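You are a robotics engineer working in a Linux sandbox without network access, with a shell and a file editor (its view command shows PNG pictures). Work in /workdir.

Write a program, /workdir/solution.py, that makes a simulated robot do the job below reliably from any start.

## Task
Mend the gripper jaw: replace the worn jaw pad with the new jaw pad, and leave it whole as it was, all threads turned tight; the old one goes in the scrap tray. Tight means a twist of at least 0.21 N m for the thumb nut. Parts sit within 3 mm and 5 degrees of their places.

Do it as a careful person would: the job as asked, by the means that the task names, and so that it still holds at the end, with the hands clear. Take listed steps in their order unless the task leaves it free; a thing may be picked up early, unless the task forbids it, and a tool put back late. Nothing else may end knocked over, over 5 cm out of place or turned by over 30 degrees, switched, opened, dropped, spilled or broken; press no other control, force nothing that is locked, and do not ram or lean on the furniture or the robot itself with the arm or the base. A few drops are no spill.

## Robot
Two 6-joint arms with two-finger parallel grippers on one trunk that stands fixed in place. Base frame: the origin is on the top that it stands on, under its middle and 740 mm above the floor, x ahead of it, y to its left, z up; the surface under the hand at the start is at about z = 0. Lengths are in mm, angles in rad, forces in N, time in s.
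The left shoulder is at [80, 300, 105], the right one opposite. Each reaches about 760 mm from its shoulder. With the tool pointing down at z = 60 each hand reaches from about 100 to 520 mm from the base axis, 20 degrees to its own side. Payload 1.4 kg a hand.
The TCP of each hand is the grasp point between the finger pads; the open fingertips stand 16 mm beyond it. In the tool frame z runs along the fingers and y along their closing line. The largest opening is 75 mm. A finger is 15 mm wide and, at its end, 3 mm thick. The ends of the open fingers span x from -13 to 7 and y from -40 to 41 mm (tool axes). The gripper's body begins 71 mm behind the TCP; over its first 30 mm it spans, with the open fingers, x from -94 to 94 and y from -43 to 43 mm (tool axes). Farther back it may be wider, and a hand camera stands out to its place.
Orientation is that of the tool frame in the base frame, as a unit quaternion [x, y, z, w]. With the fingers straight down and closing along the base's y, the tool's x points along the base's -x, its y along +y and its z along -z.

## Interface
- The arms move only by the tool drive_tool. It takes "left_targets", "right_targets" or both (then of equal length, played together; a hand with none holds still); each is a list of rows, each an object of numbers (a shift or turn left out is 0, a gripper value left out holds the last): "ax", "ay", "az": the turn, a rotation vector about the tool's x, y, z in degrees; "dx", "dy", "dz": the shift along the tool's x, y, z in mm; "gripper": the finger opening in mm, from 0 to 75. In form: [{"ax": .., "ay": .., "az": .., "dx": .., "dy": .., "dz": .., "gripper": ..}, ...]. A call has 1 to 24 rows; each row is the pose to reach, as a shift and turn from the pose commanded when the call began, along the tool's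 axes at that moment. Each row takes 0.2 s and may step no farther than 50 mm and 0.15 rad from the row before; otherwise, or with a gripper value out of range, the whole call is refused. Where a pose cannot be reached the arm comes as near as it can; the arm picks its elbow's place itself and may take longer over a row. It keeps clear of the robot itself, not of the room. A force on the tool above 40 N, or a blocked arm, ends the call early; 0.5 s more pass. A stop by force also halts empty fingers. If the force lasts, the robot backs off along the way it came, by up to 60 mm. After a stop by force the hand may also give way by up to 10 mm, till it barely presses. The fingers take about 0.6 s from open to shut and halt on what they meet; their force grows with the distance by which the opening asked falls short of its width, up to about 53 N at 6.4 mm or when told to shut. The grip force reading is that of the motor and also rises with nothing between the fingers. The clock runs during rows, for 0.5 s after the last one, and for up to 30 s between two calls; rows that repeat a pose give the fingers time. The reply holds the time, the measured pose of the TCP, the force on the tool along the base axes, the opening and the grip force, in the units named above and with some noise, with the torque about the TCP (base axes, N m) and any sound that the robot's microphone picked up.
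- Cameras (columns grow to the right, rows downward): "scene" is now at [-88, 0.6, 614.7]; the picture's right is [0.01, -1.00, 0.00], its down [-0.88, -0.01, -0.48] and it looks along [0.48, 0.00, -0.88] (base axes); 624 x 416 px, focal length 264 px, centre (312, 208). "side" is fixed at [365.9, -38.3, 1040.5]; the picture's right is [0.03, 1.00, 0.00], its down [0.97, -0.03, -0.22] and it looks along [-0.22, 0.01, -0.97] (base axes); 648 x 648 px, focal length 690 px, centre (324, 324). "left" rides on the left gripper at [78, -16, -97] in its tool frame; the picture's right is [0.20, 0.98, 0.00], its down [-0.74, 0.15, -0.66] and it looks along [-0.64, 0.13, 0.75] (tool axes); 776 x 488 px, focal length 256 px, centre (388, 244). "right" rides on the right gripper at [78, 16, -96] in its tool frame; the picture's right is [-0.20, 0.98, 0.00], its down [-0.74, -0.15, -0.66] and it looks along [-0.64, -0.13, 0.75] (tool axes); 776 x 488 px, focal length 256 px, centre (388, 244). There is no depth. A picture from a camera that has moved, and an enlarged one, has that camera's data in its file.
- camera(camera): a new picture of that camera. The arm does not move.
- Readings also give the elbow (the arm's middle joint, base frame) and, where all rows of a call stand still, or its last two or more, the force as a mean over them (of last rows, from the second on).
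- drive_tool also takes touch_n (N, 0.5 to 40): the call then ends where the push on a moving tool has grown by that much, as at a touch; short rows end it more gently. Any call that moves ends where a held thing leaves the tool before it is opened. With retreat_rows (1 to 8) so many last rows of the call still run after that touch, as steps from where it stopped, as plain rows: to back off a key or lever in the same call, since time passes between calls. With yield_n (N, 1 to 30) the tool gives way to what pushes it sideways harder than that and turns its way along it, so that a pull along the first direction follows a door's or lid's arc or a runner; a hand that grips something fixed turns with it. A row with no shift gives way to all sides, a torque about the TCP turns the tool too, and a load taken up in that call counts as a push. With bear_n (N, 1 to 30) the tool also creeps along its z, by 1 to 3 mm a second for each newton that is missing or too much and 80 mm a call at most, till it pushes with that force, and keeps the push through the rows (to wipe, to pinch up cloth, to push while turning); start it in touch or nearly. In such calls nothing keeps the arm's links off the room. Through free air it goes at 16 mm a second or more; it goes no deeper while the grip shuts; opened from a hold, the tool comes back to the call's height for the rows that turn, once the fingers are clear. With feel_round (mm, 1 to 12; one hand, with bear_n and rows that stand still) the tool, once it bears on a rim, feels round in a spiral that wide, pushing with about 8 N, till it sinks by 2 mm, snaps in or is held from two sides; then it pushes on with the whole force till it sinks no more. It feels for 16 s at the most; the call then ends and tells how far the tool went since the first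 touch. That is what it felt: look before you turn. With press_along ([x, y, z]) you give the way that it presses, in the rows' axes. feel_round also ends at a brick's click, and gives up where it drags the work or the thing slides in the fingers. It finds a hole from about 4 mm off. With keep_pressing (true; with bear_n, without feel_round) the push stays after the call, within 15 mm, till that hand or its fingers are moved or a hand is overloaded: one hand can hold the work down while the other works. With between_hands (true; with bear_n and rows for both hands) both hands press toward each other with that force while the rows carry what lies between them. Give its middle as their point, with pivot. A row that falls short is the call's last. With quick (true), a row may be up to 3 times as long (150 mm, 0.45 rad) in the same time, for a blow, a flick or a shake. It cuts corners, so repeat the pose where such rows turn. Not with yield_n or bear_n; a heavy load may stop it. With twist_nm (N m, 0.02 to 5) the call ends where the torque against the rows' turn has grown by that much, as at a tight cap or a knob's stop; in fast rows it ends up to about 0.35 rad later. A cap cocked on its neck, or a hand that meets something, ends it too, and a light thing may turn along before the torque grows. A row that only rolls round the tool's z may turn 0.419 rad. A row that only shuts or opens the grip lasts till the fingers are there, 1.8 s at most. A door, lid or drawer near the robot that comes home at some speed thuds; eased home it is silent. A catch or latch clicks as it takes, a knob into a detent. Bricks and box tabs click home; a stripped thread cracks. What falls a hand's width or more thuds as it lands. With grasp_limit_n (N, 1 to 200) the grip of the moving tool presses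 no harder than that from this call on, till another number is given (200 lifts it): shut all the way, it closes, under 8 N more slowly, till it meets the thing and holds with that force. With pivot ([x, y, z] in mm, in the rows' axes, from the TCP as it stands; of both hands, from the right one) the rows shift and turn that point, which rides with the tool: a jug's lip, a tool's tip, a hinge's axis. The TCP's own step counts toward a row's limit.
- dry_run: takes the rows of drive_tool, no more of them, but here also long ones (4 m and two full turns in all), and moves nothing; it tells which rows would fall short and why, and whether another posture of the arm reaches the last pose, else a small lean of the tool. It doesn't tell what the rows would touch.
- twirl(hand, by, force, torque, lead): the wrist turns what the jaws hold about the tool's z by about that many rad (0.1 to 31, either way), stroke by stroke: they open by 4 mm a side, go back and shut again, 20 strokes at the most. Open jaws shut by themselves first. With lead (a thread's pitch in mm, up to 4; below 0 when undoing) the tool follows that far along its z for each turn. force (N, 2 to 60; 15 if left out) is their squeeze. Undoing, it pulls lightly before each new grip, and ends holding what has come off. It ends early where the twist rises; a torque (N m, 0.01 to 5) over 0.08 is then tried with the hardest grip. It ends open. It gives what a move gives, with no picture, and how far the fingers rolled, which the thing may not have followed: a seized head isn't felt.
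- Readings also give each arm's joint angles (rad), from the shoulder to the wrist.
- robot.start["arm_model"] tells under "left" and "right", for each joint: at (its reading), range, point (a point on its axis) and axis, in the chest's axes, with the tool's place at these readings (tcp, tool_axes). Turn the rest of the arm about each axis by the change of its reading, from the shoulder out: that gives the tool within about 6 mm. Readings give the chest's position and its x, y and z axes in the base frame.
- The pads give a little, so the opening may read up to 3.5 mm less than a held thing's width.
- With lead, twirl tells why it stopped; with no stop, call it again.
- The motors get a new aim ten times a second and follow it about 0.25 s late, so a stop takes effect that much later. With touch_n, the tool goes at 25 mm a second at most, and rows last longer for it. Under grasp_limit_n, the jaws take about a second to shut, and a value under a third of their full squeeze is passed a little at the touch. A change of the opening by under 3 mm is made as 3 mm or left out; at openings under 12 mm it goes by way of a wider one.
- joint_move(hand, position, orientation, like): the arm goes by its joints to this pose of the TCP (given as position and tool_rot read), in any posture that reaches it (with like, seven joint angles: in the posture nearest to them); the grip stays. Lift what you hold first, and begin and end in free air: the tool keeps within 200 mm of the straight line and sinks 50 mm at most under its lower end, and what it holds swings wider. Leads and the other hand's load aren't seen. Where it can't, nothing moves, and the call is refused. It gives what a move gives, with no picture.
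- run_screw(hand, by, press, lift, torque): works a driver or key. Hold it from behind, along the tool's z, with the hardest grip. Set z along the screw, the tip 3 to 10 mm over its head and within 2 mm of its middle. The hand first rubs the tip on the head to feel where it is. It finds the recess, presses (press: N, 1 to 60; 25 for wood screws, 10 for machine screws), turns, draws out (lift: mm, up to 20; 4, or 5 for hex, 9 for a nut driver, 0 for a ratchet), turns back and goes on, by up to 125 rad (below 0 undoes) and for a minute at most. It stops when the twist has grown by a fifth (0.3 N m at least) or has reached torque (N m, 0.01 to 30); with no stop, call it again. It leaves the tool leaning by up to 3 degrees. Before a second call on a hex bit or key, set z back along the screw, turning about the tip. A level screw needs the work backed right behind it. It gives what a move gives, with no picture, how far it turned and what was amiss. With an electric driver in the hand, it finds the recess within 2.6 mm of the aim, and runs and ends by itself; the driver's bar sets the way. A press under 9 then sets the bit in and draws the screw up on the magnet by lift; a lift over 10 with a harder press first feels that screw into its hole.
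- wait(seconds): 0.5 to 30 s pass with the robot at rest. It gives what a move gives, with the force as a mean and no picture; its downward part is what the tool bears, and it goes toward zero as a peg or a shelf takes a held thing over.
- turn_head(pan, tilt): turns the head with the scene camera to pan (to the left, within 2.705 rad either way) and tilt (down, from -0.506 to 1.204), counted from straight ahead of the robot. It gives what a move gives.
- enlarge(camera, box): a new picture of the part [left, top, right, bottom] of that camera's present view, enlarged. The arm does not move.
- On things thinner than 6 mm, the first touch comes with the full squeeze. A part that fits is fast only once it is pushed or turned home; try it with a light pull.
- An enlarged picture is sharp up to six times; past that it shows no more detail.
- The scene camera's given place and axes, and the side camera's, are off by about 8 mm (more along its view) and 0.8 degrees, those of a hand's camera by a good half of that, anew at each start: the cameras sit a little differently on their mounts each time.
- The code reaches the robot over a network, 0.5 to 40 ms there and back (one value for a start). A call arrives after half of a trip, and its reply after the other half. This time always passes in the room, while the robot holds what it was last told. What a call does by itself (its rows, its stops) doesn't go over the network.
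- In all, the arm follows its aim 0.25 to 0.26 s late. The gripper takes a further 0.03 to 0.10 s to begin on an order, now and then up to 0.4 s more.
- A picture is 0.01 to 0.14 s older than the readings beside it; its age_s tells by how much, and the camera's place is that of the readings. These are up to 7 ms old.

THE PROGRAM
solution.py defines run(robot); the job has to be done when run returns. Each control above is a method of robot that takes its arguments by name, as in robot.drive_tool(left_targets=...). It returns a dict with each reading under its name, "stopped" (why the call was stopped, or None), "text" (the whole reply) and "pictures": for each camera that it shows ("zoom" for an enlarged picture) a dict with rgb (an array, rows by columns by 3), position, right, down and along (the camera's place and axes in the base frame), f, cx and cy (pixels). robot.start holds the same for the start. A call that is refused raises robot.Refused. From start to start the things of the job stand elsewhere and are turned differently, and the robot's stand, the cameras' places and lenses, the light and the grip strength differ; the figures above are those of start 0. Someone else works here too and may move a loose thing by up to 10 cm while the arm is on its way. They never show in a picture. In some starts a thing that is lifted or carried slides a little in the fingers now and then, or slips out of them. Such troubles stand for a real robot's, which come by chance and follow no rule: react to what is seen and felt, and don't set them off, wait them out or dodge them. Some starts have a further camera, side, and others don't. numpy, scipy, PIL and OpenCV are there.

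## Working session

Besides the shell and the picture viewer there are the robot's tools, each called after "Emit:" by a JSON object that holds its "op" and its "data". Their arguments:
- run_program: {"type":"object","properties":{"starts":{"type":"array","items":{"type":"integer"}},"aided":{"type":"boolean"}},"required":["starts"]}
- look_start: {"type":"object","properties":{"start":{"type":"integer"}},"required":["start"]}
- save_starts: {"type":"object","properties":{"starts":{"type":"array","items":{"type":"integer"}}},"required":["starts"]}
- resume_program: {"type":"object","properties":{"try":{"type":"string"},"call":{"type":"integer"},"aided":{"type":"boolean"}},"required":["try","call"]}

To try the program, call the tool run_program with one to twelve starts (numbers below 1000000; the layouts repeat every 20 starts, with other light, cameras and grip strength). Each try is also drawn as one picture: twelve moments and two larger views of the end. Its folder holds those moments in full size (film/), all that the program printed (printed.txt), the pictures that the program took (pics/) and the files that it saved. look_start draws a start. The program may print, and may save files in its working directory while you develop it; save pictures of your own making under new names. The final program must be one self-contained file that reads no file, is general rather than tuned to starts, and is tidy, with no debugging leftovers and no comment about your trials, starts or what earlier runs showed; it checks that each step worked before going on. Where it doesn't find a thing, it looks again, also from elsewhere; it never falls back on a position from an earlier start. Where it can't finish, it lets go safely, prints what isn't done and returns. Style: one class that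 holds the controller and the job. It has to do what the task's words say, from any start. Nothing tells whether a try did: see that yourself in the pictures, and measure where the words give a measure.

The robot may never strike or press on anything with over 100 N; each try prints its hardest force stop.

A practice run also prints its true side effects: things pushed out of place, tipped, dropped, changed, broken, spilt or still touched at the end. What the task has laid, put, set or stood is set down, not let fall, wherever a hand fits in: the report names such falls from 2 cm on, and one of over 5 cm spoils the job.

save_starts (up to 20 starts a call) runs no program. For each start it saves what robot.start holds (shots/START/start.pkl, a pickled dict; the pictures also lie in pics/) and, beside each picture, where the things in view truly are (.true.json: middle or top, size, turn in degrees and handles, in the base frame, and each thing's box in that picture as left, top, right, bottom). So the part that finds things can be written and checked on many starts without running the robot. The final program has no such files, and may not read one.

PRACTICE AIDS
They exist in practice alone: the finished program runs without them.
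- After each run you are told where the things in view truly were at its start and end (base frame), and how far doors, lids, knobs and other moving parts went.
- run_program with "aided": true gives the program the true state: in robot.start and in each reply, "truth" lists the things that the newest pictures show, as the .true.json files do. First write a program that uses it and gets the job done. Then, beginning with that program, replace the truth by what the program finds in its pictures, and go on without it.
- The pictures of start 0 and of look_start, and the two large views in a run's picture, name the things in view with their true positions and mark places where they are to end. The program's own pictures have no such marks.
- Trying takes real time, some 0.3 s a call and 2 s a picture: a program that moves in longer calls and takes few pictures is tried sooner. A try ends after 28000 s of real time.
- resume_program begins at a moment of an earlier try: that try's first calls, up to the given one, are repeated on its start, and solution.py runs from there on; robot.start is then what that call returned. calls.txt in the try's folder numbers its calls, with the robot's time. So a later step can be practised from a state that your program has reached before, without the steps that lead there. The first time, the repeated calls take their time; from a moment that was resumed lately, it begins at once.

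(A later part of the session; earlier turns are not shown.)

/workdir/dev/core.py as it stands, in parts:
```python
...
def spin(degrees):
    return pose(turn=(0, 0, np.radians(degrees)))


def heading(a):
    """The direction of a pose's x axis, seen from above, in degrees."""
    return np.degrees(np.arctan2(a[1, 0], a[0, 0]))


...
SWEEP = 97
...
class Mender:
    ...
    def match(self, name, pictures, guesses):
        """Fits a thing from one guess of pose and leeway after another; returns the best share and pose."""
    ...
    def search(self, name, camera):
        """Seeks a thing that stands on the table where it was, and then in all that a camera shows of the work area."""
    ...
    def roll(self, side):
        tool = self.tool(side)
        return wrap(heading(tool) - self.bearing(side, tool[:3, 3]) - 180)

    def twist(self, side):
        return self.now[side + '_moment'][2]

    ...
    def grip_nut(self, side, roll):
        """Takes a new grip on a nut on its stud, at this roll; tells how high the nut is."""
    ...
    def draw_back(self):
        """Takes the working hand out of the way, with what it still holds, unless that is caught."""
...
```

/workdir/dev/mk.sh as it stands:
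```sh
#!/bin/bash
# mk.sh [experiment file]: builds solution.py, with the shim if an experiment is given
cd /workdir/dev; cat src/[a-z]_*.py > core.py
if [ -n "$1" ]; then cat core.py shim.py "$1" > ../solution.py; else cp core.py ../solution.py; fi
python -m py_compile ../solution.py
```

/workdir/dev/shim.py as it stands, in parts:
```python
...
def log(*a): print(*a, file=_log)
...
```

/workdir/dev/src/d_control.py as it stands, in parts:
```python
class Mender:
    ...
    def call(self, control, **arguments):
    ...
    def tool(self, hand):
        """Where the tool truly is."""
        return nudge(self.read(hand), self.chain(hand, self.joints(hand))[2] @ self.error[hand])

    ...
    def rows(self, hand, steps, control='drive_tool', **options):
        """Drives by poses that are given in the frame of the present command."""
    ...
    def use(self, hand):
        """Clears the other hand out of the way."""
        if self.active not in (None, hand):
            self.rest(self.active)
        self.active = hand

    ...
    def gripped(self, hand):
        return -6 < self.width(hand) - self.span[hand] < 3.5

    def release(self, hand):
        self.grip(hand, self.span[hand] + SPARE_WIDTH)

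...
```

```bash
cd /workdir/runs; cat > /workdir/dev/tw.py <<'E'
import glob,re,sys
for f in sorted(sum((glob.glob(p+'_*/log.txt') for p in sys.argv[1:]),[])):
    S={};cur=None
    for l in open(f):
        m=re.match(r'#### turn (\w+) nut (\w+)',l)
        if m: cur=m.group(1)[0]+m.group(2); S[cur]=[]
        elif l.startswith('>>>> drag'): drag=eval(l[10:].replace('np.float64',''))
        elif re.match(r'\d+ t\d+ tighten<',l):
            S[cur].append(float(re.search(r' M \[[^,]*, [^,]*, ([^\]]*)\]',l).group(1)))
    g=lambda k,n:' '.join('%2d'%round(100*(x-drag['right' if k[0]=='r' else 'left'])) for x in S[k][-n:])
    print(f[9:12],'snug n%2d'%len(S['rsnug']),g('rsnug',6).rjust(18),'| left n%2d'%len(S['ltight']),g('ltight',6).rjust(18),'| right n%2d'%len(S['rtight']),g('rtight',10))
E
python /workdir/dev/tw.py 043 044 046
```

```text
400 snug n50  26 31 25 26 31 55 | left n 2              34 52 | right n 1 43
401 snug n60  27 26 25 29 30 35 | left n 7  29 21 13  8 24 37 | right n11  9 25 26 23 32 27 29 30 31 35
402 snug n41  22 28 22 24 29 36 | left n 8  16 12 -1 16 33 45 | right n15 26 29 29 30 26 32 31 34 34 38
403 snug n64  26 27 32 31 34 66 | left n 1                 55 | right n 1 43
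404 snug n58  31 31 34 31 34 38 | left n 8  21  6  5 16 28 43 | right n 5 16 18  8 19 50
405 snug n32  32 32 32 28 31 36 | left n 9  21 18 -7 14 30 40 | right n 9  8 22 28 31 29 34 34 34 52
406 snug n56  33 31 31 34 33 57 | left n 1                 46 | right n 2 33 45
407 snug n56  29 26 30 33 32 36 | left n 2              13 40 | right n 4 25 30 29 36
408 snug n38  26 26 30 29 32 42 | left n 2               8 37 | right n 3  0 18 48
409 snug n46  23 28 27 27 26 35 | left n 4        18 11  3 35 | right n 4 23 25 32 36
410 snug n43  32 28 32 31 31 35 | left n 1                 50 | right n12 25 31 30 30 30 28 27 31 30 35
411 snug n46  29 26 28 27 29 56 | left n 1                 38 | right n 9 34 34 31 23 21 10  3 18 35
412 snug n50  30 28 26 34 29 37 | left n 4        16 14 19 48 | right n 1 41
413 snug n55  22 26 28 34 30 50 | left n 7  29  8  9 13 28 52 | right n 1 53
414 snug n56  26 28 29 30 29 37 | left n 7  22 16  4 14 33 47 | right n 4 -1 20 26 37
415 snug n41  32 34 30 31 32 52 | left n 9  18  7  1 26 34 48 | right n 4 18 -1 32 42
416 snug n39  26 26 30 29 27 35 | left n 7  23  7  3 12 20 44 | right n13 29 31 30 30 31 34 33 32 30 53
417 snug n34  30 27 30 30 32 36 | left n 4        11 12 31 53 | right n 5 17 11 15 32 38
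418 snug n44  22 25 23 31 27 42 | left n 1                 35 | right n 5  7  6 24 27 47
419 snug n35  33 23 31 31 33 38 | left n 1                 48 | right n 9 18 21 29 28 30 25 32 33 36
421 snug n53  28 28 31 25 34 36 | left n 8  21  6  9 22 30 44 | right n 5 -4 16 34 31 38
425 snug n53  32 28 34 32 32 36 | left n 2              34 39 | right n 9 24 25 29 32 31 32 34 34 40
426 snug n36  22 20 24 22 18 35 | left n 1                 37 | right n16 27 27 26 23 28 32 29 29 32 64
429 snug n37  23 26 23 24 23 39 | left n 7  21 12  5 24 32 46 | right n24 17 18 10  3 18 22 31 29 29 35
430 snug n49  29 30 26 30 29 36 | left n 1                 49 | right n 1 38
431 snug n51  29 29 28 26 28 64 | left n 1                 50 | right n 1 41
432 snug n47  26 25 32 28 31 68 | left n 7  22 24  3  9 26 42 | right n 1 52
433 snug n41  31 31 27 30 25 35 | left n 4        20  9 12 42 | right n 7 18  4 19 32 34 31 51
434 snug n42  30 31 32 31 33 53 | left n 7  18 19  7 22 32 46 | right n 1 35
435 snug n49  27 26 28 29 29 35 | left n 5     20  4 25 34 48 | right n11  6 16 24 26 30 28 30 32 34 41
436 snug n55  29 30 29 30 31 42 | left n 8  19 18  4 12 32 44 | right n 1 38
437 snug n56  20 12  2 20 26 40 | left n 7  15  6 12 24 34 51 | right n 1 44
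438 snug n49  26 26 24 32 30 55 | left n 1                 46 | right n 1 40
439 snug n54  30 29 32 26 26 66 | left n24   9 12 13 17 16 43 | right n 1 36
440 snug n39  26 27 24 24 29 46 | left n 1                 41 | right n 1 37
441 snug n63  10 -5  9 14 27 37 | left n 1                 40 | right n 8 17 -6 20 28 29 28 31 50
```

```bash
cd /workdir/runs; grep '#### turn' 046_start435/log.txt; cd ../dev; cat > x23.py <<'E'
class X(Dev):
    keep = 0
    def probe(s, side, limit):
        name = side + ' nut'; s.use(side); high = 0
        for _ in range(3):
            s.grip_nut(side, SWEEP); out = []
            while s.gripped(side) and s.roll(side) > -SWEEP and high < 2 and len(out) < 60:
                r = s.rows(side, [spin(5 if high == 0 and s.twist(side) < 0.3 else 2.5)] * 5); tw = s.twist(side) - s.drag[side]
                extra = [l for l in r['text'].split('\n') if 'sound' in l or 'crack' in l or 'click' in l]
                s.call('camera', camera=side)
                t = s.tr['things'] if isinstance(s.tr, dict) else s.tr
                n = min((x for x in t if x['name'] == 'thumb nut'), key=lambda x: np.linalg.norm(np.array(x['centre']) - s.tool(side)[:3, 3]))
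                out.append(f"{heading(s.tool(side)):.1f}/{n['yaw']}/{n['centre'][2]}/{tw:.2f}{extra or ''}"); high += tw > limit
            log('>>>> PROBE', side, ' '.join(out), n); s.release(side)
            if high >= 2 or len(out) >= 60 and s.roll(side) > -SWEEP: break
def run(robot):
    import glob
    K = int(os.getcwd().split('start')[-1]); L = [l for l in open(f'/workdir/runs/046_start{K}/log.txt') if 'turn right nut snug' in l][0]
    s = X(robot, f'/workdir/runs/046_start{K}/state_{int(L.split()[-1])}.pkl')
    s.probe('right', 0.8); s.probe('left', 0.8); s.draw_back()
E
./mk.sh x23.py; grep -n "turn right nut snug" ../runs/046_start435/log.txt; sed -n 1,3p ../runs/046_start435/calls.txt
```

```text
#### turn left nut run down at call 496
#### turn right nut run down at call 630
#### turn right nut snug at call 722
#### turn left nut tight at call 779
#### turn right nut tight at call 797
756:#### turn right nut snug at call 722
1 1.7 s drive_tool
2 3.4 s drive_tool
3 6.6 s drive_tool
```

Emit:
{"op": "resume_program", "data": {"try": "046_start435", "call": 722, "aided": true}}

```text
start 435: the program ran to its end; ended at 1546 s after 549 calls; force stops 0; side effects: none; picture: runs/048_start435/film.png
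truly, at the start (base frame, mm): new jaw pad middle [263.0, 395.0, 13.0], turned 54.0 degrees; clamp frame middle [250.0, 70.0, 38.0], turned -90.0 degrees; thumb nut middle [250.0, 160.0, 55.0], turned -90.0 degrees; thumb nut middle [250.0, -20.0, 55.0], turned -90.0 degrees; worn jaw pad middle [250.0, 70.0, 42.0], turned -90.0 degrees; jaw scrap top [260.0, -220.0, 4.0], turned -90.0 degrees; leaflet middle [540.0, 177.0, 133.0], turned -73.0 degrees; scrap tray middle [260.0, -220.0, 18.0], turned -90.0 degrees; folding rule middle [620.0, -410.0, 17.0], turned -97.0 degrees; marker pen middle [620.0, 540.0, 9.0], turned -75.0 degrees
truly, at the end (base frame, mm): new jaw pad middle [250.0, 69.0, 42.0], turned -90.0 degrees; clamp frame middle [249.0, 69.0, 38.0], turned -90.0 degrees; thumb nut middle [250.0, 160.0, 54.0], turned -128.0 degrees; thumb nut middle [250.0, -20.0, 55.0], turned -105.0 degrees; worn jaw pad middle [261.0, -221.0, 17.0], turned -90.0 degrees; jaw scrap top [260.0, -220.0, 4.0], turned -90.0 degrees; scrap tray middle [260.0, -220.0, 18.0], turned -90.0 degrees; folding rule middle [620.0, -410.0, 17.0], turned -97.0 degrees; marker pen middle [620.0, 540.0, 9.0], turned -75.0 degrees; leaflet middle [540.0, 177.0, 133.0], turned -73.0 degrees
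```

```bash
cd /workdir/runs; grep PROBE 048*/log.txt
```

```text
>>>> PROBE right -29.9/48.0/55.0/0.16 -34.4/43.0/55.0/0.14 -39.6/38.0/55.0/0.16 -44.5/33.0/55.0/0.14 -49.6/28.0/55.0/0.14 -54.3/24.0/55.0/0.19 -59.4/19.0/55.0/0.16 -64.1/14.0/55.0/0.16 -69.2/9.0/55.0/0.16 -74.1/4.0/55.0/0.19 -79.2/-1.0/55.0/0.20 -84.0/-6.0/55.0/0.23 -89.2/-11.0/55.0/0.21 -94.0/-16.0/55.0/0.18 -98.7/-21.0/55.0/0.19 -103.9/-26.0/55.0/0.21 -108.6/-30.0/55.0/0.27 -111.2/-33.0/55.0/0.18 -116.1/-38.0/55.0/0.27 -118.4/-40.0/55.0/0.23 -123.6/-45.0/55.0/0.23 -128.4/-50.0/55.0/0.23 -133.4/-55.0/55.0/0.28 -136.0/-58.0/55.0/0.26 -138.5/-60.0/55.0/0.30 -140.9/-63.0/55.0/0.27 -143.2/-65.0/55.0/0.25 -145.8/-67.0/55.0/0.24 -148.2/-70.0/55.0/0.30 -150.6/-72.0/55.0/0.27 -153.1/-75.0/55.0/0.31 -155.9/-77.0/55.0/0.27 -158.1/-79.0/55.0/0.27 -160.8/-82.0/55.0/0.29 -163.0/-84.0/55.0/0.25 -165.6/-87.0/55.0/0.29 -168.1/-89.0/55.0/0.27 -170.7/-92.0/55.0/0.33 -172.8/-94.0/55.0/0.28 -175.4/-96.0/55.0/0.31 -178.1/-99.0/55.0/0.34 179.8/-101.0/55.0/0.38 177.2/-103.0/55.0/0.37 174.9/-105.0/55.0/0.32 171.8/-108.0/55.0/0.34 169.8/-110.0/55.0/0.34 168.0/-111.0/55.0/0.58 165.5/-111.0/55.0/0.53 162.2/-111.0/55.0/0.32 159.3/-111.0/55.0/0.36 156.6/-111.0/55.0/0.31 154.0/-111.0/55.0/0.22 147.7/-111.0/55.0/0.01 143.7/-111.0/55.0/0.33 141.6/-111.0/55.0/0.41 140.0/-111.0/55.0/0.50 137.8/-111.0/55.0/0.64 {'name': 'thumb nut', 'centre': [250.0, -20.0, 55.0], 'size': [28.0, 28.0, 24.0], 'yaw': -111.0, 'tilt': 0, 'foot_top_z': [43.0, 67.0]}
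>>>> PROBE right -29.7/-111.0/55.0/0.13 -34.8/-111.0/55.0/0.16 -38.1/-111.0/55.0/0.34 -39.9/-111.0/55.0/0.46 -41.8/-111.0/55.0/0.53 -44.8/-111.0/55.0/0.53 -47.6/-111.0/55.0/0.42 -50.1/-111.0/55.0/0.41 -53.0/-111.0/55.0/0.33 -56.0/-111.0/55.0/0.27 -59.3/-111.0/55.0/0.08 -63.9/-111.0/55.0/0.22 -68.0/-111.0/55.0/0.35 -70.0/-111.0/55.0/0.42 -72.3/-111.0/55.0/0.42 -75.2/-111.0/55.0/0.38 -79.6/-111.0/55.0/0.03 -85.1/-111.0/55.0/0.08 -88.9/-111.0/55.0/0.23 -95.2/-111.0/55.0/0.01 {'name': 'thumb nut', 'centre': [250.0, -20.0, 55.0], 'size': [28.0, 28.0, 24.0], 'yaw': -111.0, 'tilt': 0, 'foot_top_z': [43.0, 67.0]}
>>>> PROBE right -30.0/-111.0/55.0/0.13 -34.9/-111.0/55.0/0.12 -38.5/-111.0/55.0/0.36 -40.1/-111.0/55.0/0.61 -41.9/-111.0/55.0/0.60 -45.1/-111.0/55.0/0.51 -47.8/-111.0/55.0/0.40 -50.3/-111.0/55.0/0.40 -53.2/-111.0/55.0/0.37 -56.9/-111.0/55.0/0.24 -59.3/-111.0/55.0/0.17 -64.7/-111.0/55.0/0.14 -68.0/-111.0/55.0/0.49 -69.6/-111.0/55.0/0.60 -71.4/-111.0/55.0/0.67 -74.3/-111.0/55.0/0.57 -77.4/-111.0/55.0/0.46 -80.6/-111.0/55.0/0.44 -83.5/-111.0/55.0/0.34 -86.6/-111.0/55.0/0.26 -89.7/-111.0/55.0/0.15 -94.9/-111.0/55.0/0.12 -98.0/-111.0/55.0/0.41 -99.7/-111.0/55.0/0.57 -101.2/-111.0/55.0/0.61 -104.3/-111.0/55.0/0.58 -106.9/-111.0/55.0/0.53 -110.2/-111.0/55.0/0.47 -114.8/-111.0/55.0/0.12 -119.6/-111.0/55.0/0.16 -123.4/-111.0/55.0/0.32 -126.0/-111.0/55.0/0.36 -130.7/-111.0/55.0/-0.05 {'name': 'thumb nut', 'centre': [250.0, -20.0, 55.0], 'size': [28.0, 28.0, 24.0], 'yaw': -111.0, 'tilt': 0, 'foot_top_z': [43.0, 67.0]}
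>>>> PROBE left -123.3/-27.0/54.0/0.13 -128.9/-27.0/54.0/0.00 -132.2/-27.0/54.0/0.28 -134.0/-27.0/54.0/0.40 -135.5/-27.0/54.0/0.56 -137.3/-27.0/54.0/0.61 -140.5/-27.0/54.0/0.60 -143.2/-27.0/54.0/0.46 -146.8/-29.0/54.0/0.33 -149.5/-31.0/54.0/0.32 -151.3/-31.0/54.0/0.38 -154.6/-31.0/54.0/0.30 -157.3/-31.0/54.0/0.22 -163.4/-31.0/54.0/0.07 -167.1/-31.0/54.0/0.33 -168.5/-31.0/54.0/0.46 -172.3/-34.0/54.0/0.11 -177.9/-39.0/54.0/0.08 177.3/-44.0/54.0/0.13 172.9/-48.0/54.0/0.24 169.4/-52.0/54.0/0.13 164.4/-57.0/54.0/0.05 159.3/-62.0/54.0/0.04 154.5/-67.0/54.0/0.08 149.8/-72.0/54.0/0.13 144.6/-77.0/54.0/0.12 140.5/-81.0/54.0/0.26 137.5/-84.0/54.0/0.14 132.4/-89.0/54.0/0.13 127.4/-94.0/54.0/0.12 123.0/-98.0/54.0/0.24 120.5/-101.0/54.0/0.15 115.2/-106.0/54.0/0.19 110.3/-111.0/54.0/0.13 105.6/-116.0/54.0/0.15 101.0/-120.0/54.0/0.25 98.4/-123.0/54.0/0.21 93.4/-128.0/54.0/0.24 90.5/-131.0/54.0/0.21 85.7/-135.0/54.0/0.30 85.0/-135.0/54.0/0.58 81.8/-135.0/54.0/0.49 79.1/-135.0/54.0/0.48 75.6/-137.0/54.0/0.18 70.5/-138.0/54.0/0.28 67.2/-138.0/54.0/0.21 61.4/-138.0/54.0/0.04 57.1/-138.0/54.0/0.18 53.3/-138.0/54.0/0.44 51.7/-139.0/54.0/0.51 48.5/-139.0/54.0/0.47 45.6/-139.0/54.0/0.36 {'name': 'thumb nut', 'centre': [250.0, 160.0, 54.0], 'size': [28.0, 28.0, 24.0], 'yaw': -139.0, 'tilt': 0, 'foot_top_z': [42.0, 66.0]}
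>>>> PROBE left -121.4/-131.0/54.0/0.42 -123.3/-131.0/54.0/0.53 -125.7/-131.0/54.0/0.58 -128.9/-131.0/54.0/0.43 -131.7/-131.0/54.0/0.37 -134.3/-131.0/54.0/0.32 -137.9/-131.0/54.0/0.11 -143.0/-131.0/54.0/0.12 -147.3/-131.0/54.0/0.27 -149.0/-131.0/54.0/0.35 -150.9/-131.0/54.0/0.48 -152.7/-131.0/54.0/0.60 -155.7/-131.0/54.0/0.48 -159.0/-131.0/54.0/0.42 -163.0/-131.0/54.0/0.09 -168.2/-131.0/54.0/0.16 -172.4/-131.0/54.0/0.28 -174.6/-131.0/54.0/0.30 -178.4/-131.0/54.0/-0.04 {'name': 'thumb nut', 'centre': [250.0, 160.0, 54.0], 'size': [28.0, 28.0, 24.0], 'yaw': -131.0, 'tilt': 0, 'foot_top_z': [42.0, 66.0]}
>>>> PROBE left -122.2/-128.0/54.0/0.36 -124.2/-128.0/54.0/0.44 -126.8/-128.0/54.0/0.40 -129.9/-128.0/54.0/0.29 -132.4/-128.0/54.0/0.26 -135.0/-128.0/54.0/0.17 -141.4/-128.0/54.0/0.06 -144.9/-128.0/54.0/0.35 -146.5/-128.0/54.0/0.47 -148.0/-128.0/54.0/0.60 -150.7/-128.0/54.0/0.54 -153.4/-128.0/54.0/0.53 -156.5/-128.0/54.0/0.45 -159.6/-128.0/54.0/0.35 -162.5/-128.0/54.0/0.24 -165.2/-128.0/54.0/0.24 -168.7/-128.0/54.0/0.08 -173.1/-128.0/54.0/0.22 -176.1/-128.0/54.0/0.42 -177.8/-128.0/54.0/0.58 179.5/-128.0/54.0/0.56 176.7/-128.0/54.0/0.52 173.3/-128.0/54.0/0.45 170.5/-128.0/54.0/0.39 167.5/-128.0/54.0/0.30 164.9/-128.0/54.0/0.24 161.6/-128.0/54.0/0.17 157.1/-128.0/54.0/0.23 153.8/-128.0/54.0/0.45 152.0/-128.0/54.0/0.56 149.3/-128.0/54.0/0.60 146.7/-128.0/54.0/0.52 143.6/-128.0/54.0/0.42 140.3/-128.0/54.0/0.39 137.6/-128.0/54.0/0.28 134.6/-128.0/54.0/0.18 128.6/-128.0/54.0/0.04 125.4/-128.0/54.0/0.34 123.5/-128.0/54.0/0.49 122.3/-128.0/54.0/0.58 119.8/-128.0/54.0/0.60 116.5/-128.0/54.0/0.53 113.3/-128.0/54.0/0.47 110.6/-128.0/54.0/0.42 107.5/-128.0/54.0/0.32 104.3/-128.0/54.0/0.19 98.8/-128.0/54.0/0.09 95.5/-128.0/54.0/0.35 93.6/-128.0/54.0/0.47 92.0/-128.0/54.0/0.60 89.4/-128.0/54.0/0.62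 86.3/-128.0/54.0/0.48 83.3/-128.0/54.0/0.42 80.3/-128.0/54.0/0.40 77.1/-128.0/54.0/0.26 74.4/-128.0/54.0/0.18 68.7/-128.0/54.0/0.11 65.2/-128.0/54.0/0.37 63.7/-128.0/54.0/0.45 62.0/-128.0/54.0/0.60 {'name': 'thumb nut', 'centre': [250.0, 160.0, 54.0], 'size': [28.0, 28.0, 24.0], 'yaw': -128.0, 'tilt': 0, 'foot_top_z': [42.0, 66.0]}
```

```bash
cd /workdir/dev; ls src; wc -l src/*; cat mk.sh; cat src/c_things.py; cat src/g_nuts.py
```

```text
a_geometry.py
b_vision.py
c_things.py
d_control.py
e_seeing.py
f_handling.py
g_nuts.py
h_job.py
  167 src/a_geometry.py
  271 src/b_vision.py
  143 src/c_things.py
  293 src/d_control.py
  290 src/e_seeing.py
  270 src/f_handling.py
   98 src/g_nuts.py
  129 src/h_job.py
 1661 total
#!/bin/bash
# mk.sh [experiment file]: builds solution.py, with the shim if an experiment is given
cd /workdir/dev; cat src/[a-z]_*.py > core.py
if [ -n "$1" ]; then cat core.py shim.py "$1" > ../solution.py; else cp core.py ../solution.py; fi
python -m py_compile ../solution.py
def pad_shapes(paint, width=30.0, sunk=False):
    """The solids of a rubber pad. It gets narrower in a grip, and a pocket hides its flange's sides."""
    k = width / 30
    body = [(k * x * side, y * end, z) for x, y, z in ((15, 49, 4), (15, 49, 20), (13.8, 48.6, 24.5))
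            for side in (1, -1) for end in (1, -1)]
    return [block((-22 * k, 22 * k), (-56, 56), (3.7 * sunk, 4), paint), solid(body, paint),
            block((-13 * k, 13 * k), (-46.5, 46.5), (24.5, 26), paint)]


def ring(outer, inner, z, paint):
    """Four blocks round an opening; outer and inner are half sizes."""
    return [shape for k in (1, -1) for shape in (
        block((-outer[0], outer[0]), (k * inner[1], k * outer[1]), z, paint),
        block((k * inner[0], k * outer[0]), (-inner[1], inner[1]), z, paint))]


def tray_shapes():
    rim = np.vstack([drum(x, y, 8.5, (3, 34.3), 'red')['points'] for x in (-46, 46) for y in (-76, 76)])
    walls = [rim[k * rim[:, axis] > limit] for axis, limit in ((0, 51), (1, 81)) for k in (1, -1)]
    corners = [rim[(j * rim[:, 0] > 49) & (k * rim[:, 1] > 79)] for j in (1, -1) for k in (1, -1)]
    return [solid(points, 'red') for points in walls + corners + [np.minimum(rim, (99, 99, TRAY_FLOOR))]]


def thing(shapes, paint, size, level, **handling):
    """A kind of thing: its solids (origin under its middle, length along y), and the paint, size and
    height of the patch that it shows from above."""
    return SimpleNamespace(shapes=shapes, paint=paint, size=size, level=level, **handling,
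                           points=np.vstack([shape['points'] for shape in shapes]))


def part(shapes, paint, size, level, core, **handling):
    """A kind of thing that is handled.

    core: the height of the middle of a grip
    grips: for each grip its turn about the thing's length, its place across the thing, the width between the
        fingers, and how far the TCP stays short of the core; the plain grip from above is the first
    leans, shifts: the turns of the grip about its closing line, and its places along the length
    spare: how much shallower than a plain one a grip may be
    turns: the turns about its upright axis after which the thing looks the same
    rests: the turns about its length at which it can lie flat
    squeeze: the force of the grip
    rim, play: how far above its seat it meets a rim; how far beside and above that seat it is still home"""
    return thing(shapes, paint, size, level, wire=wire(shapes, max(size) / 25 + 3), core=np.array([0, 0, core]),
                 **handling)


def pad(paint):
    return part(pad_shapes(paint), paint, (44, 112), 12, core=13,
                grips=((0, 0, 29, 9.5), (14, 0, 29, 13), (-14, 0, 29, 13), (90, 0, 25, 9.5), (-90, 0, 25, 9.5),
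                       (180, 0, 43, 13)),
                leans=LEANS, shifts=(0, 39, -39), spare=10, turns=(0, 180), rests=(0, 110, 180),
                squeeze=35, rim=4, play=(1.9, 3.3))


STUD = {'left': 90, 'right': -90}
STUD_TOP, POCKET_FLOOR, BODY_TOP, FRAME_TOP, TRAY_FLOOR, PITCH = 55, 29, 33, 43, 4, 1.25
RAIL, NUT_SPAN, NUT_HOLD = 21, 27, 20
FULL_GRIP, SPARE_WIDTH = 200, 17
LEANS = (0, 10, -10, 20, -20, 28)
NUT = part([drum(0, 0, 14, (11, 24), 'brass'), drum(0, 0, 7.6, (0, 11), 'brass')], 'brass', (26, 26), 18,
           core=17.5, grips=((0, 0, NUT_SPAN, 2.5),), leans=(0, 15, -15, 28, -28, *range(40, 321, 5)), shifts=(0,),
           spare=12, turns=range(0, 360, 30), rests=(0, 90, 180), squeeze=FULL_GRIP, rim=12, play=(3, 10.2))
THINGS = {
    'fixture': thing([block((-45, 85), (-150, 150), (0, 10), 'blue', 1.8),
                      block((-30, 30), (-125, 125), (10, POCKET_FLOOR), 'steel')]
                     + ring((29.8, 124.8), (23, 57), (POCKET_FLOOR, BODY_TOP - 0.2), 'steel')
                     + [block((30, 76), (y - 16, y + 16), (10, 23), 'steel', 2.7) for y in (45, -45)]
                     + [drum(0, y, 3.9, (BODY_TOP, 54.5), 'steel') for y in STUD.values()],
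                     'blue', (130, 300), 10),
    'leaflet': thing([block((x, 195), (-220, 220), (0, 2 * x + 10), 'steel', traced=False) for x in range(0, 135, 10)],
                     'steel', (20, 420), 0),
    'tray': thing(tray_shapes(), 'red', (110, 170), 18),
    'frame': part(ring((26, 110), (16, 50), (0, 10), 'black'), 'black', (52, 220), 8,
                  core=5, grips=((0, 0, 52, 14), (0, RAIL, 10, 14), (0, -RAIL, 10, 14), (90, 0, 10, 14),
                                 (-90, 0, 10, 14)), leans=LEANS, shifts=(0, 30, -30, 70, -70),
                  spare=2, turns=(0, 180), rests=(0,), squeeze=25, rim=22, play=(7, 5)),
    'worn pad': pad('brown'), 'new pad': pad('orange'),
    'left nut': NUT, 'right nut': NUT}
SEATS = {'worn pad': (0, 0, POCKET_FLOOR), 'new pad': (0, 0, POCKET_FLOOR), 'frame': (0, 0, BODY_TOP),
         'left nut': (0, STUD['left'], FRAME_TOP), 'right nut': (0, STUD['right'], FRAME_TOP)}


def relabelled(name, at, former):
    """Of the poses that look alike: a nut's with a level x axis, a frame's that is most like its former."""
    core = THINGS[name].core
    if THINGS[name] is NUT:
        turn = spin(np.degrees(np.arctan2(at[0, 2], -at[1, 2]))) @ pose(turn=(np.radians(tilt(at)), 0, 0))
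        return pose(carry(at, core)) @ turn @ pose(-core)
    if name == 'frame' and at[2, 2] < 0:
        at = at @ pose(2 * core, (0, np.pi, 0))
    return at @ spin(180 * (at[:3, 1] @ former[:3, 1] < 0))


def is_plain(name, grasp):
    """Whether a grasp comes from a thing's top, over its middle."""
    return slant(grasp) < 35 and (np.abs(carry(inverse(grasp), THINGS[name].core)[:2]) < (20, 10)).all()


def grasp_of(kind, grip, turn=0, shift=0, lean=0):
    """The tool's pose in a thing's frame."""
    side, across, _, short = grip
    return (spin(turn) @ pose(kind.core + (across, shift, 0), (0, np.radians(side), 0))
            @ downward((0, 0, 0), 90, lean) @ pose((0, 0, -short)))


def withdrawn(kind, tool):
    """The tool's pose after it has drawn back from a thing that it laid down askew."""
    return pose(tool[:3, 2] * (-45, -45, -45 if kind is NUT else -4)) @ tool


HANDS = ('left', 'right')
JOINTS = [0, 1, 3, 4, 5, 6]
# Errors of an arm's readings: six joint offsets, two sags, the base's place, and play at the tool.
PLAY = np.array([0.7, 0.7, 0.7, 0.005, 0.005, 0.005])
ERROR = np.r_[0, -0.025, 0, 0, 0, 0, 0.025, 0.015, np.zeros(9)]
ERROR_SIGMA = np.r_[0.02, 0.015, 0.02, 0.025, 0.04, 0.06, 0.008, 0.008, 14, 12, 3, PLAY]
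# Balls (x, y, z, radius) in the tool's frame that cover the hand.
HAND_BALLS = np.array([[0, 0, 0, 42], [75, 0, -100, 45], [-44, 0, -85, 65], [-44, 0, -170, 85]])
POST, FOOT = (-15, 0), (40, 105)
GRID = 3.0
CRUISE = 98
SWEEP = 97
THREAD_START = 49.7
TIGHT, FIRM = 0.21, 0.35
CLEARANCE = 14
# The way of the hand, ahead and up, that rolls a pad from its head onto its side.
ROLLING = ((0, 0), (8, 0), (18, 12), (33, 20), (60, 20))
# How far a thing may be from where it is thought to be: shifts and turns in its own axes.
SEATED = (1.5, 1.5, 0.4, 0.004, 0.004, 0.015)
NEAR = (4, 4, 2, 0.015, 0.015, 0.04)
WIDE = (8, 8, 4, 0.03, 0.03, 0.06)
SHIFTED = (2, 2, 2, 0.01, 0.01, 0.01)
FLAT = (5, 5, 1.2, 0.01, 0.01, 0.15)
ASKEW = (3, 3, 3, 0.06, 0.06, 0.06)
HELD = (0.4, 2.5, 2.5, 0.05, 0.003, 0.003)
SLID = (0.4, 7, 7, 0.14, 0.003, 0.003)
ALONG = (0.4, 10, 2, 0.04, 0.003, 0.003)
CLEARING = [('left nut', 'on the table'), ('right nut', 'on the table'), ('frame', 'on the table')]
MENDING = [('worn pad', 'in the tray'), ('new pad', 'home'), ('frame', 'home'),
           ('left nut', 'home'), ('left nut', 'run down'), ('right nut', 'home'), ('right nut', 'run down'),
           ('right nut', 'snug'), ('left nut', 'tight'), ('right nut', 'tight')]


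    # ---- The thumb nuts

    def on_stud(self, side, height, roll):
        """The tool's pose for a nut at this height of a stud, rolled from the middle of its range."""
        point = carry(self.lying['fixture'], (0, STUD[side], height + NUT_HOLD))
        return downward(point, self.bearing(side, point) + 180 + roll)

    def roll(self, side):
        tool = self.tool(side)
        return wrap(heading(tool) - self.bearing(side, tool[:3, 3]) - 180)

    def twist(self, side):
        return self.now[side + '_moment'][2]

    def nut_height(self, side):
        """Looks at a nut on its stud and tells how high it is."""
        name = side + ' nut'
        pictures = self.look(side, name)
        self.lying[name] = raised(self.seat(name), self.lying[name][2, 3] - FRAME_TOP)
        for leeway in (1.5, 6):
            if self.refit(name, pictures, (0.7, 0.7, leeway, 0.01, 0.01, 0.001)):
                return self.lying[name][2, 3]
        raise RuntimeError(f'the {name} is not seen on its stud')

    def stroke(self, side, height, to, lead=PITCH, **options):
        """Rolls the hand about a stud, following its thread."""
        roll = self.roll(side)
        turns = np.linspace(0, to - roll, 2 + int(abs(to - roll) / 8.3))[1:]
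        return self.follow(side, [self.on_stud(side, height + lead * turn / 360, roll + turn) for turn in turns],
                           **options)

    def grip_nut(self, side, roll):
        """Takes a new grip on a nut on its stud, at this roll; tells how high the nut is."""
        name = side + ' nut'
        height, self.span[side] = self.lying[name][2, 3], NUT_SPAN
        self.release(side)
        if np.linalg.norm(gap(self.tool(side), self.on_stud(side, height, 0))[:3]) < 8:
            self.stroke(side, height, roll, lead=0)
        elif not self.cruise(side, self.over(side, self.on_stud(side, height, roll))):
            raise RuntimeError(f'the way to the {name} was cut short')
        for _ in range(3):
            height = self.nut_height(side)
            goal = self.on_stud(side, height, roll)
            miss = np.linalg.norm(gap(self.tool(side), goal)[:3])
            self.settle(side, goal, 1, 3)
            if miss < 8:
                break
        self.grip(side, 0)
        if not self.gripped(side):
            raise RuntimeError(f'the fingers missed the {name}')
        return height

    def unscrew(self, side):
        """Undoes a nut stroke by stroke, till a light pull lifts it off."""
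        name = side + ' nut'
        for _ in range(24):
            height = self.grip_nut(side, -SWEEP)
            self.stroke(side, height, SWEEP)
            if height > THREAD_START - 1.5 and self.gripped(side):
                start = self.tool(side)
                self.line(side, raised(start, 12), stride=2, touch_n=9)
                if self.tool(side)[2, 3] > start[2, 3] + 6 and self.gripped(side):
                    self.lying[name] = self.tool(side) @ inverse(downward((0, 0, NUT_HOLD), 90))
                    self.take_hold(side, name)
                    return
                self.line(side, start)
        raise RuntimeError(f'the {name} does not come off')

    def run_down(self, side):
        """Turns a nut down its stud till it meets the frame, and notes the twist that is read while it runs free."""
        drags = []
        for _ in range(24):
            height = self.grip_nut(side, SWEEP)
            push = {'bear_n': 2} if height > THREAD_START - 2 else {}
            if not self.stroke(side, height, -SWEEP, twist_nm=0.2, **push):
                drags.append(self.twist(side))
            elif height < FRAME_TOP + 2:
                self.release(side)
                self.drag[side] = np.median(drags) if drags else self.drag.get(side, 0.1)
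                return
        raise RuntimeError(f'the {side} nut does not run down its stud')

    def tighten(self, side):
        """Turns a nut on in small steps, reading the twist at rest, till it is well above the one asked for."""
        name, firmest = side + ' nut', 0
        for _ in range(4):
            if self.grip_nut(side, SWEEP) > FRAME_TOP + 2.5:
                raise RuntimeError(f'the {name} is not down on the frame')
            while firmest < FIRM and self.gripped(side) and self.roll(side) > -SWEEP:
                self.rows(side, [spin(5 if firmest < TIGHT else 2.5)] * 5)
                firmest = max(firmest, self.twist(side) - self.drag[side])
            self.release(side)
            if firmest >= FIRM:
                break
        if firmest < TIGHT + 0.05:
            raise RuntimeError(f'the {name} does not get tight')
        print(f'The {name} bears {firmest:.2f} N m.')
```

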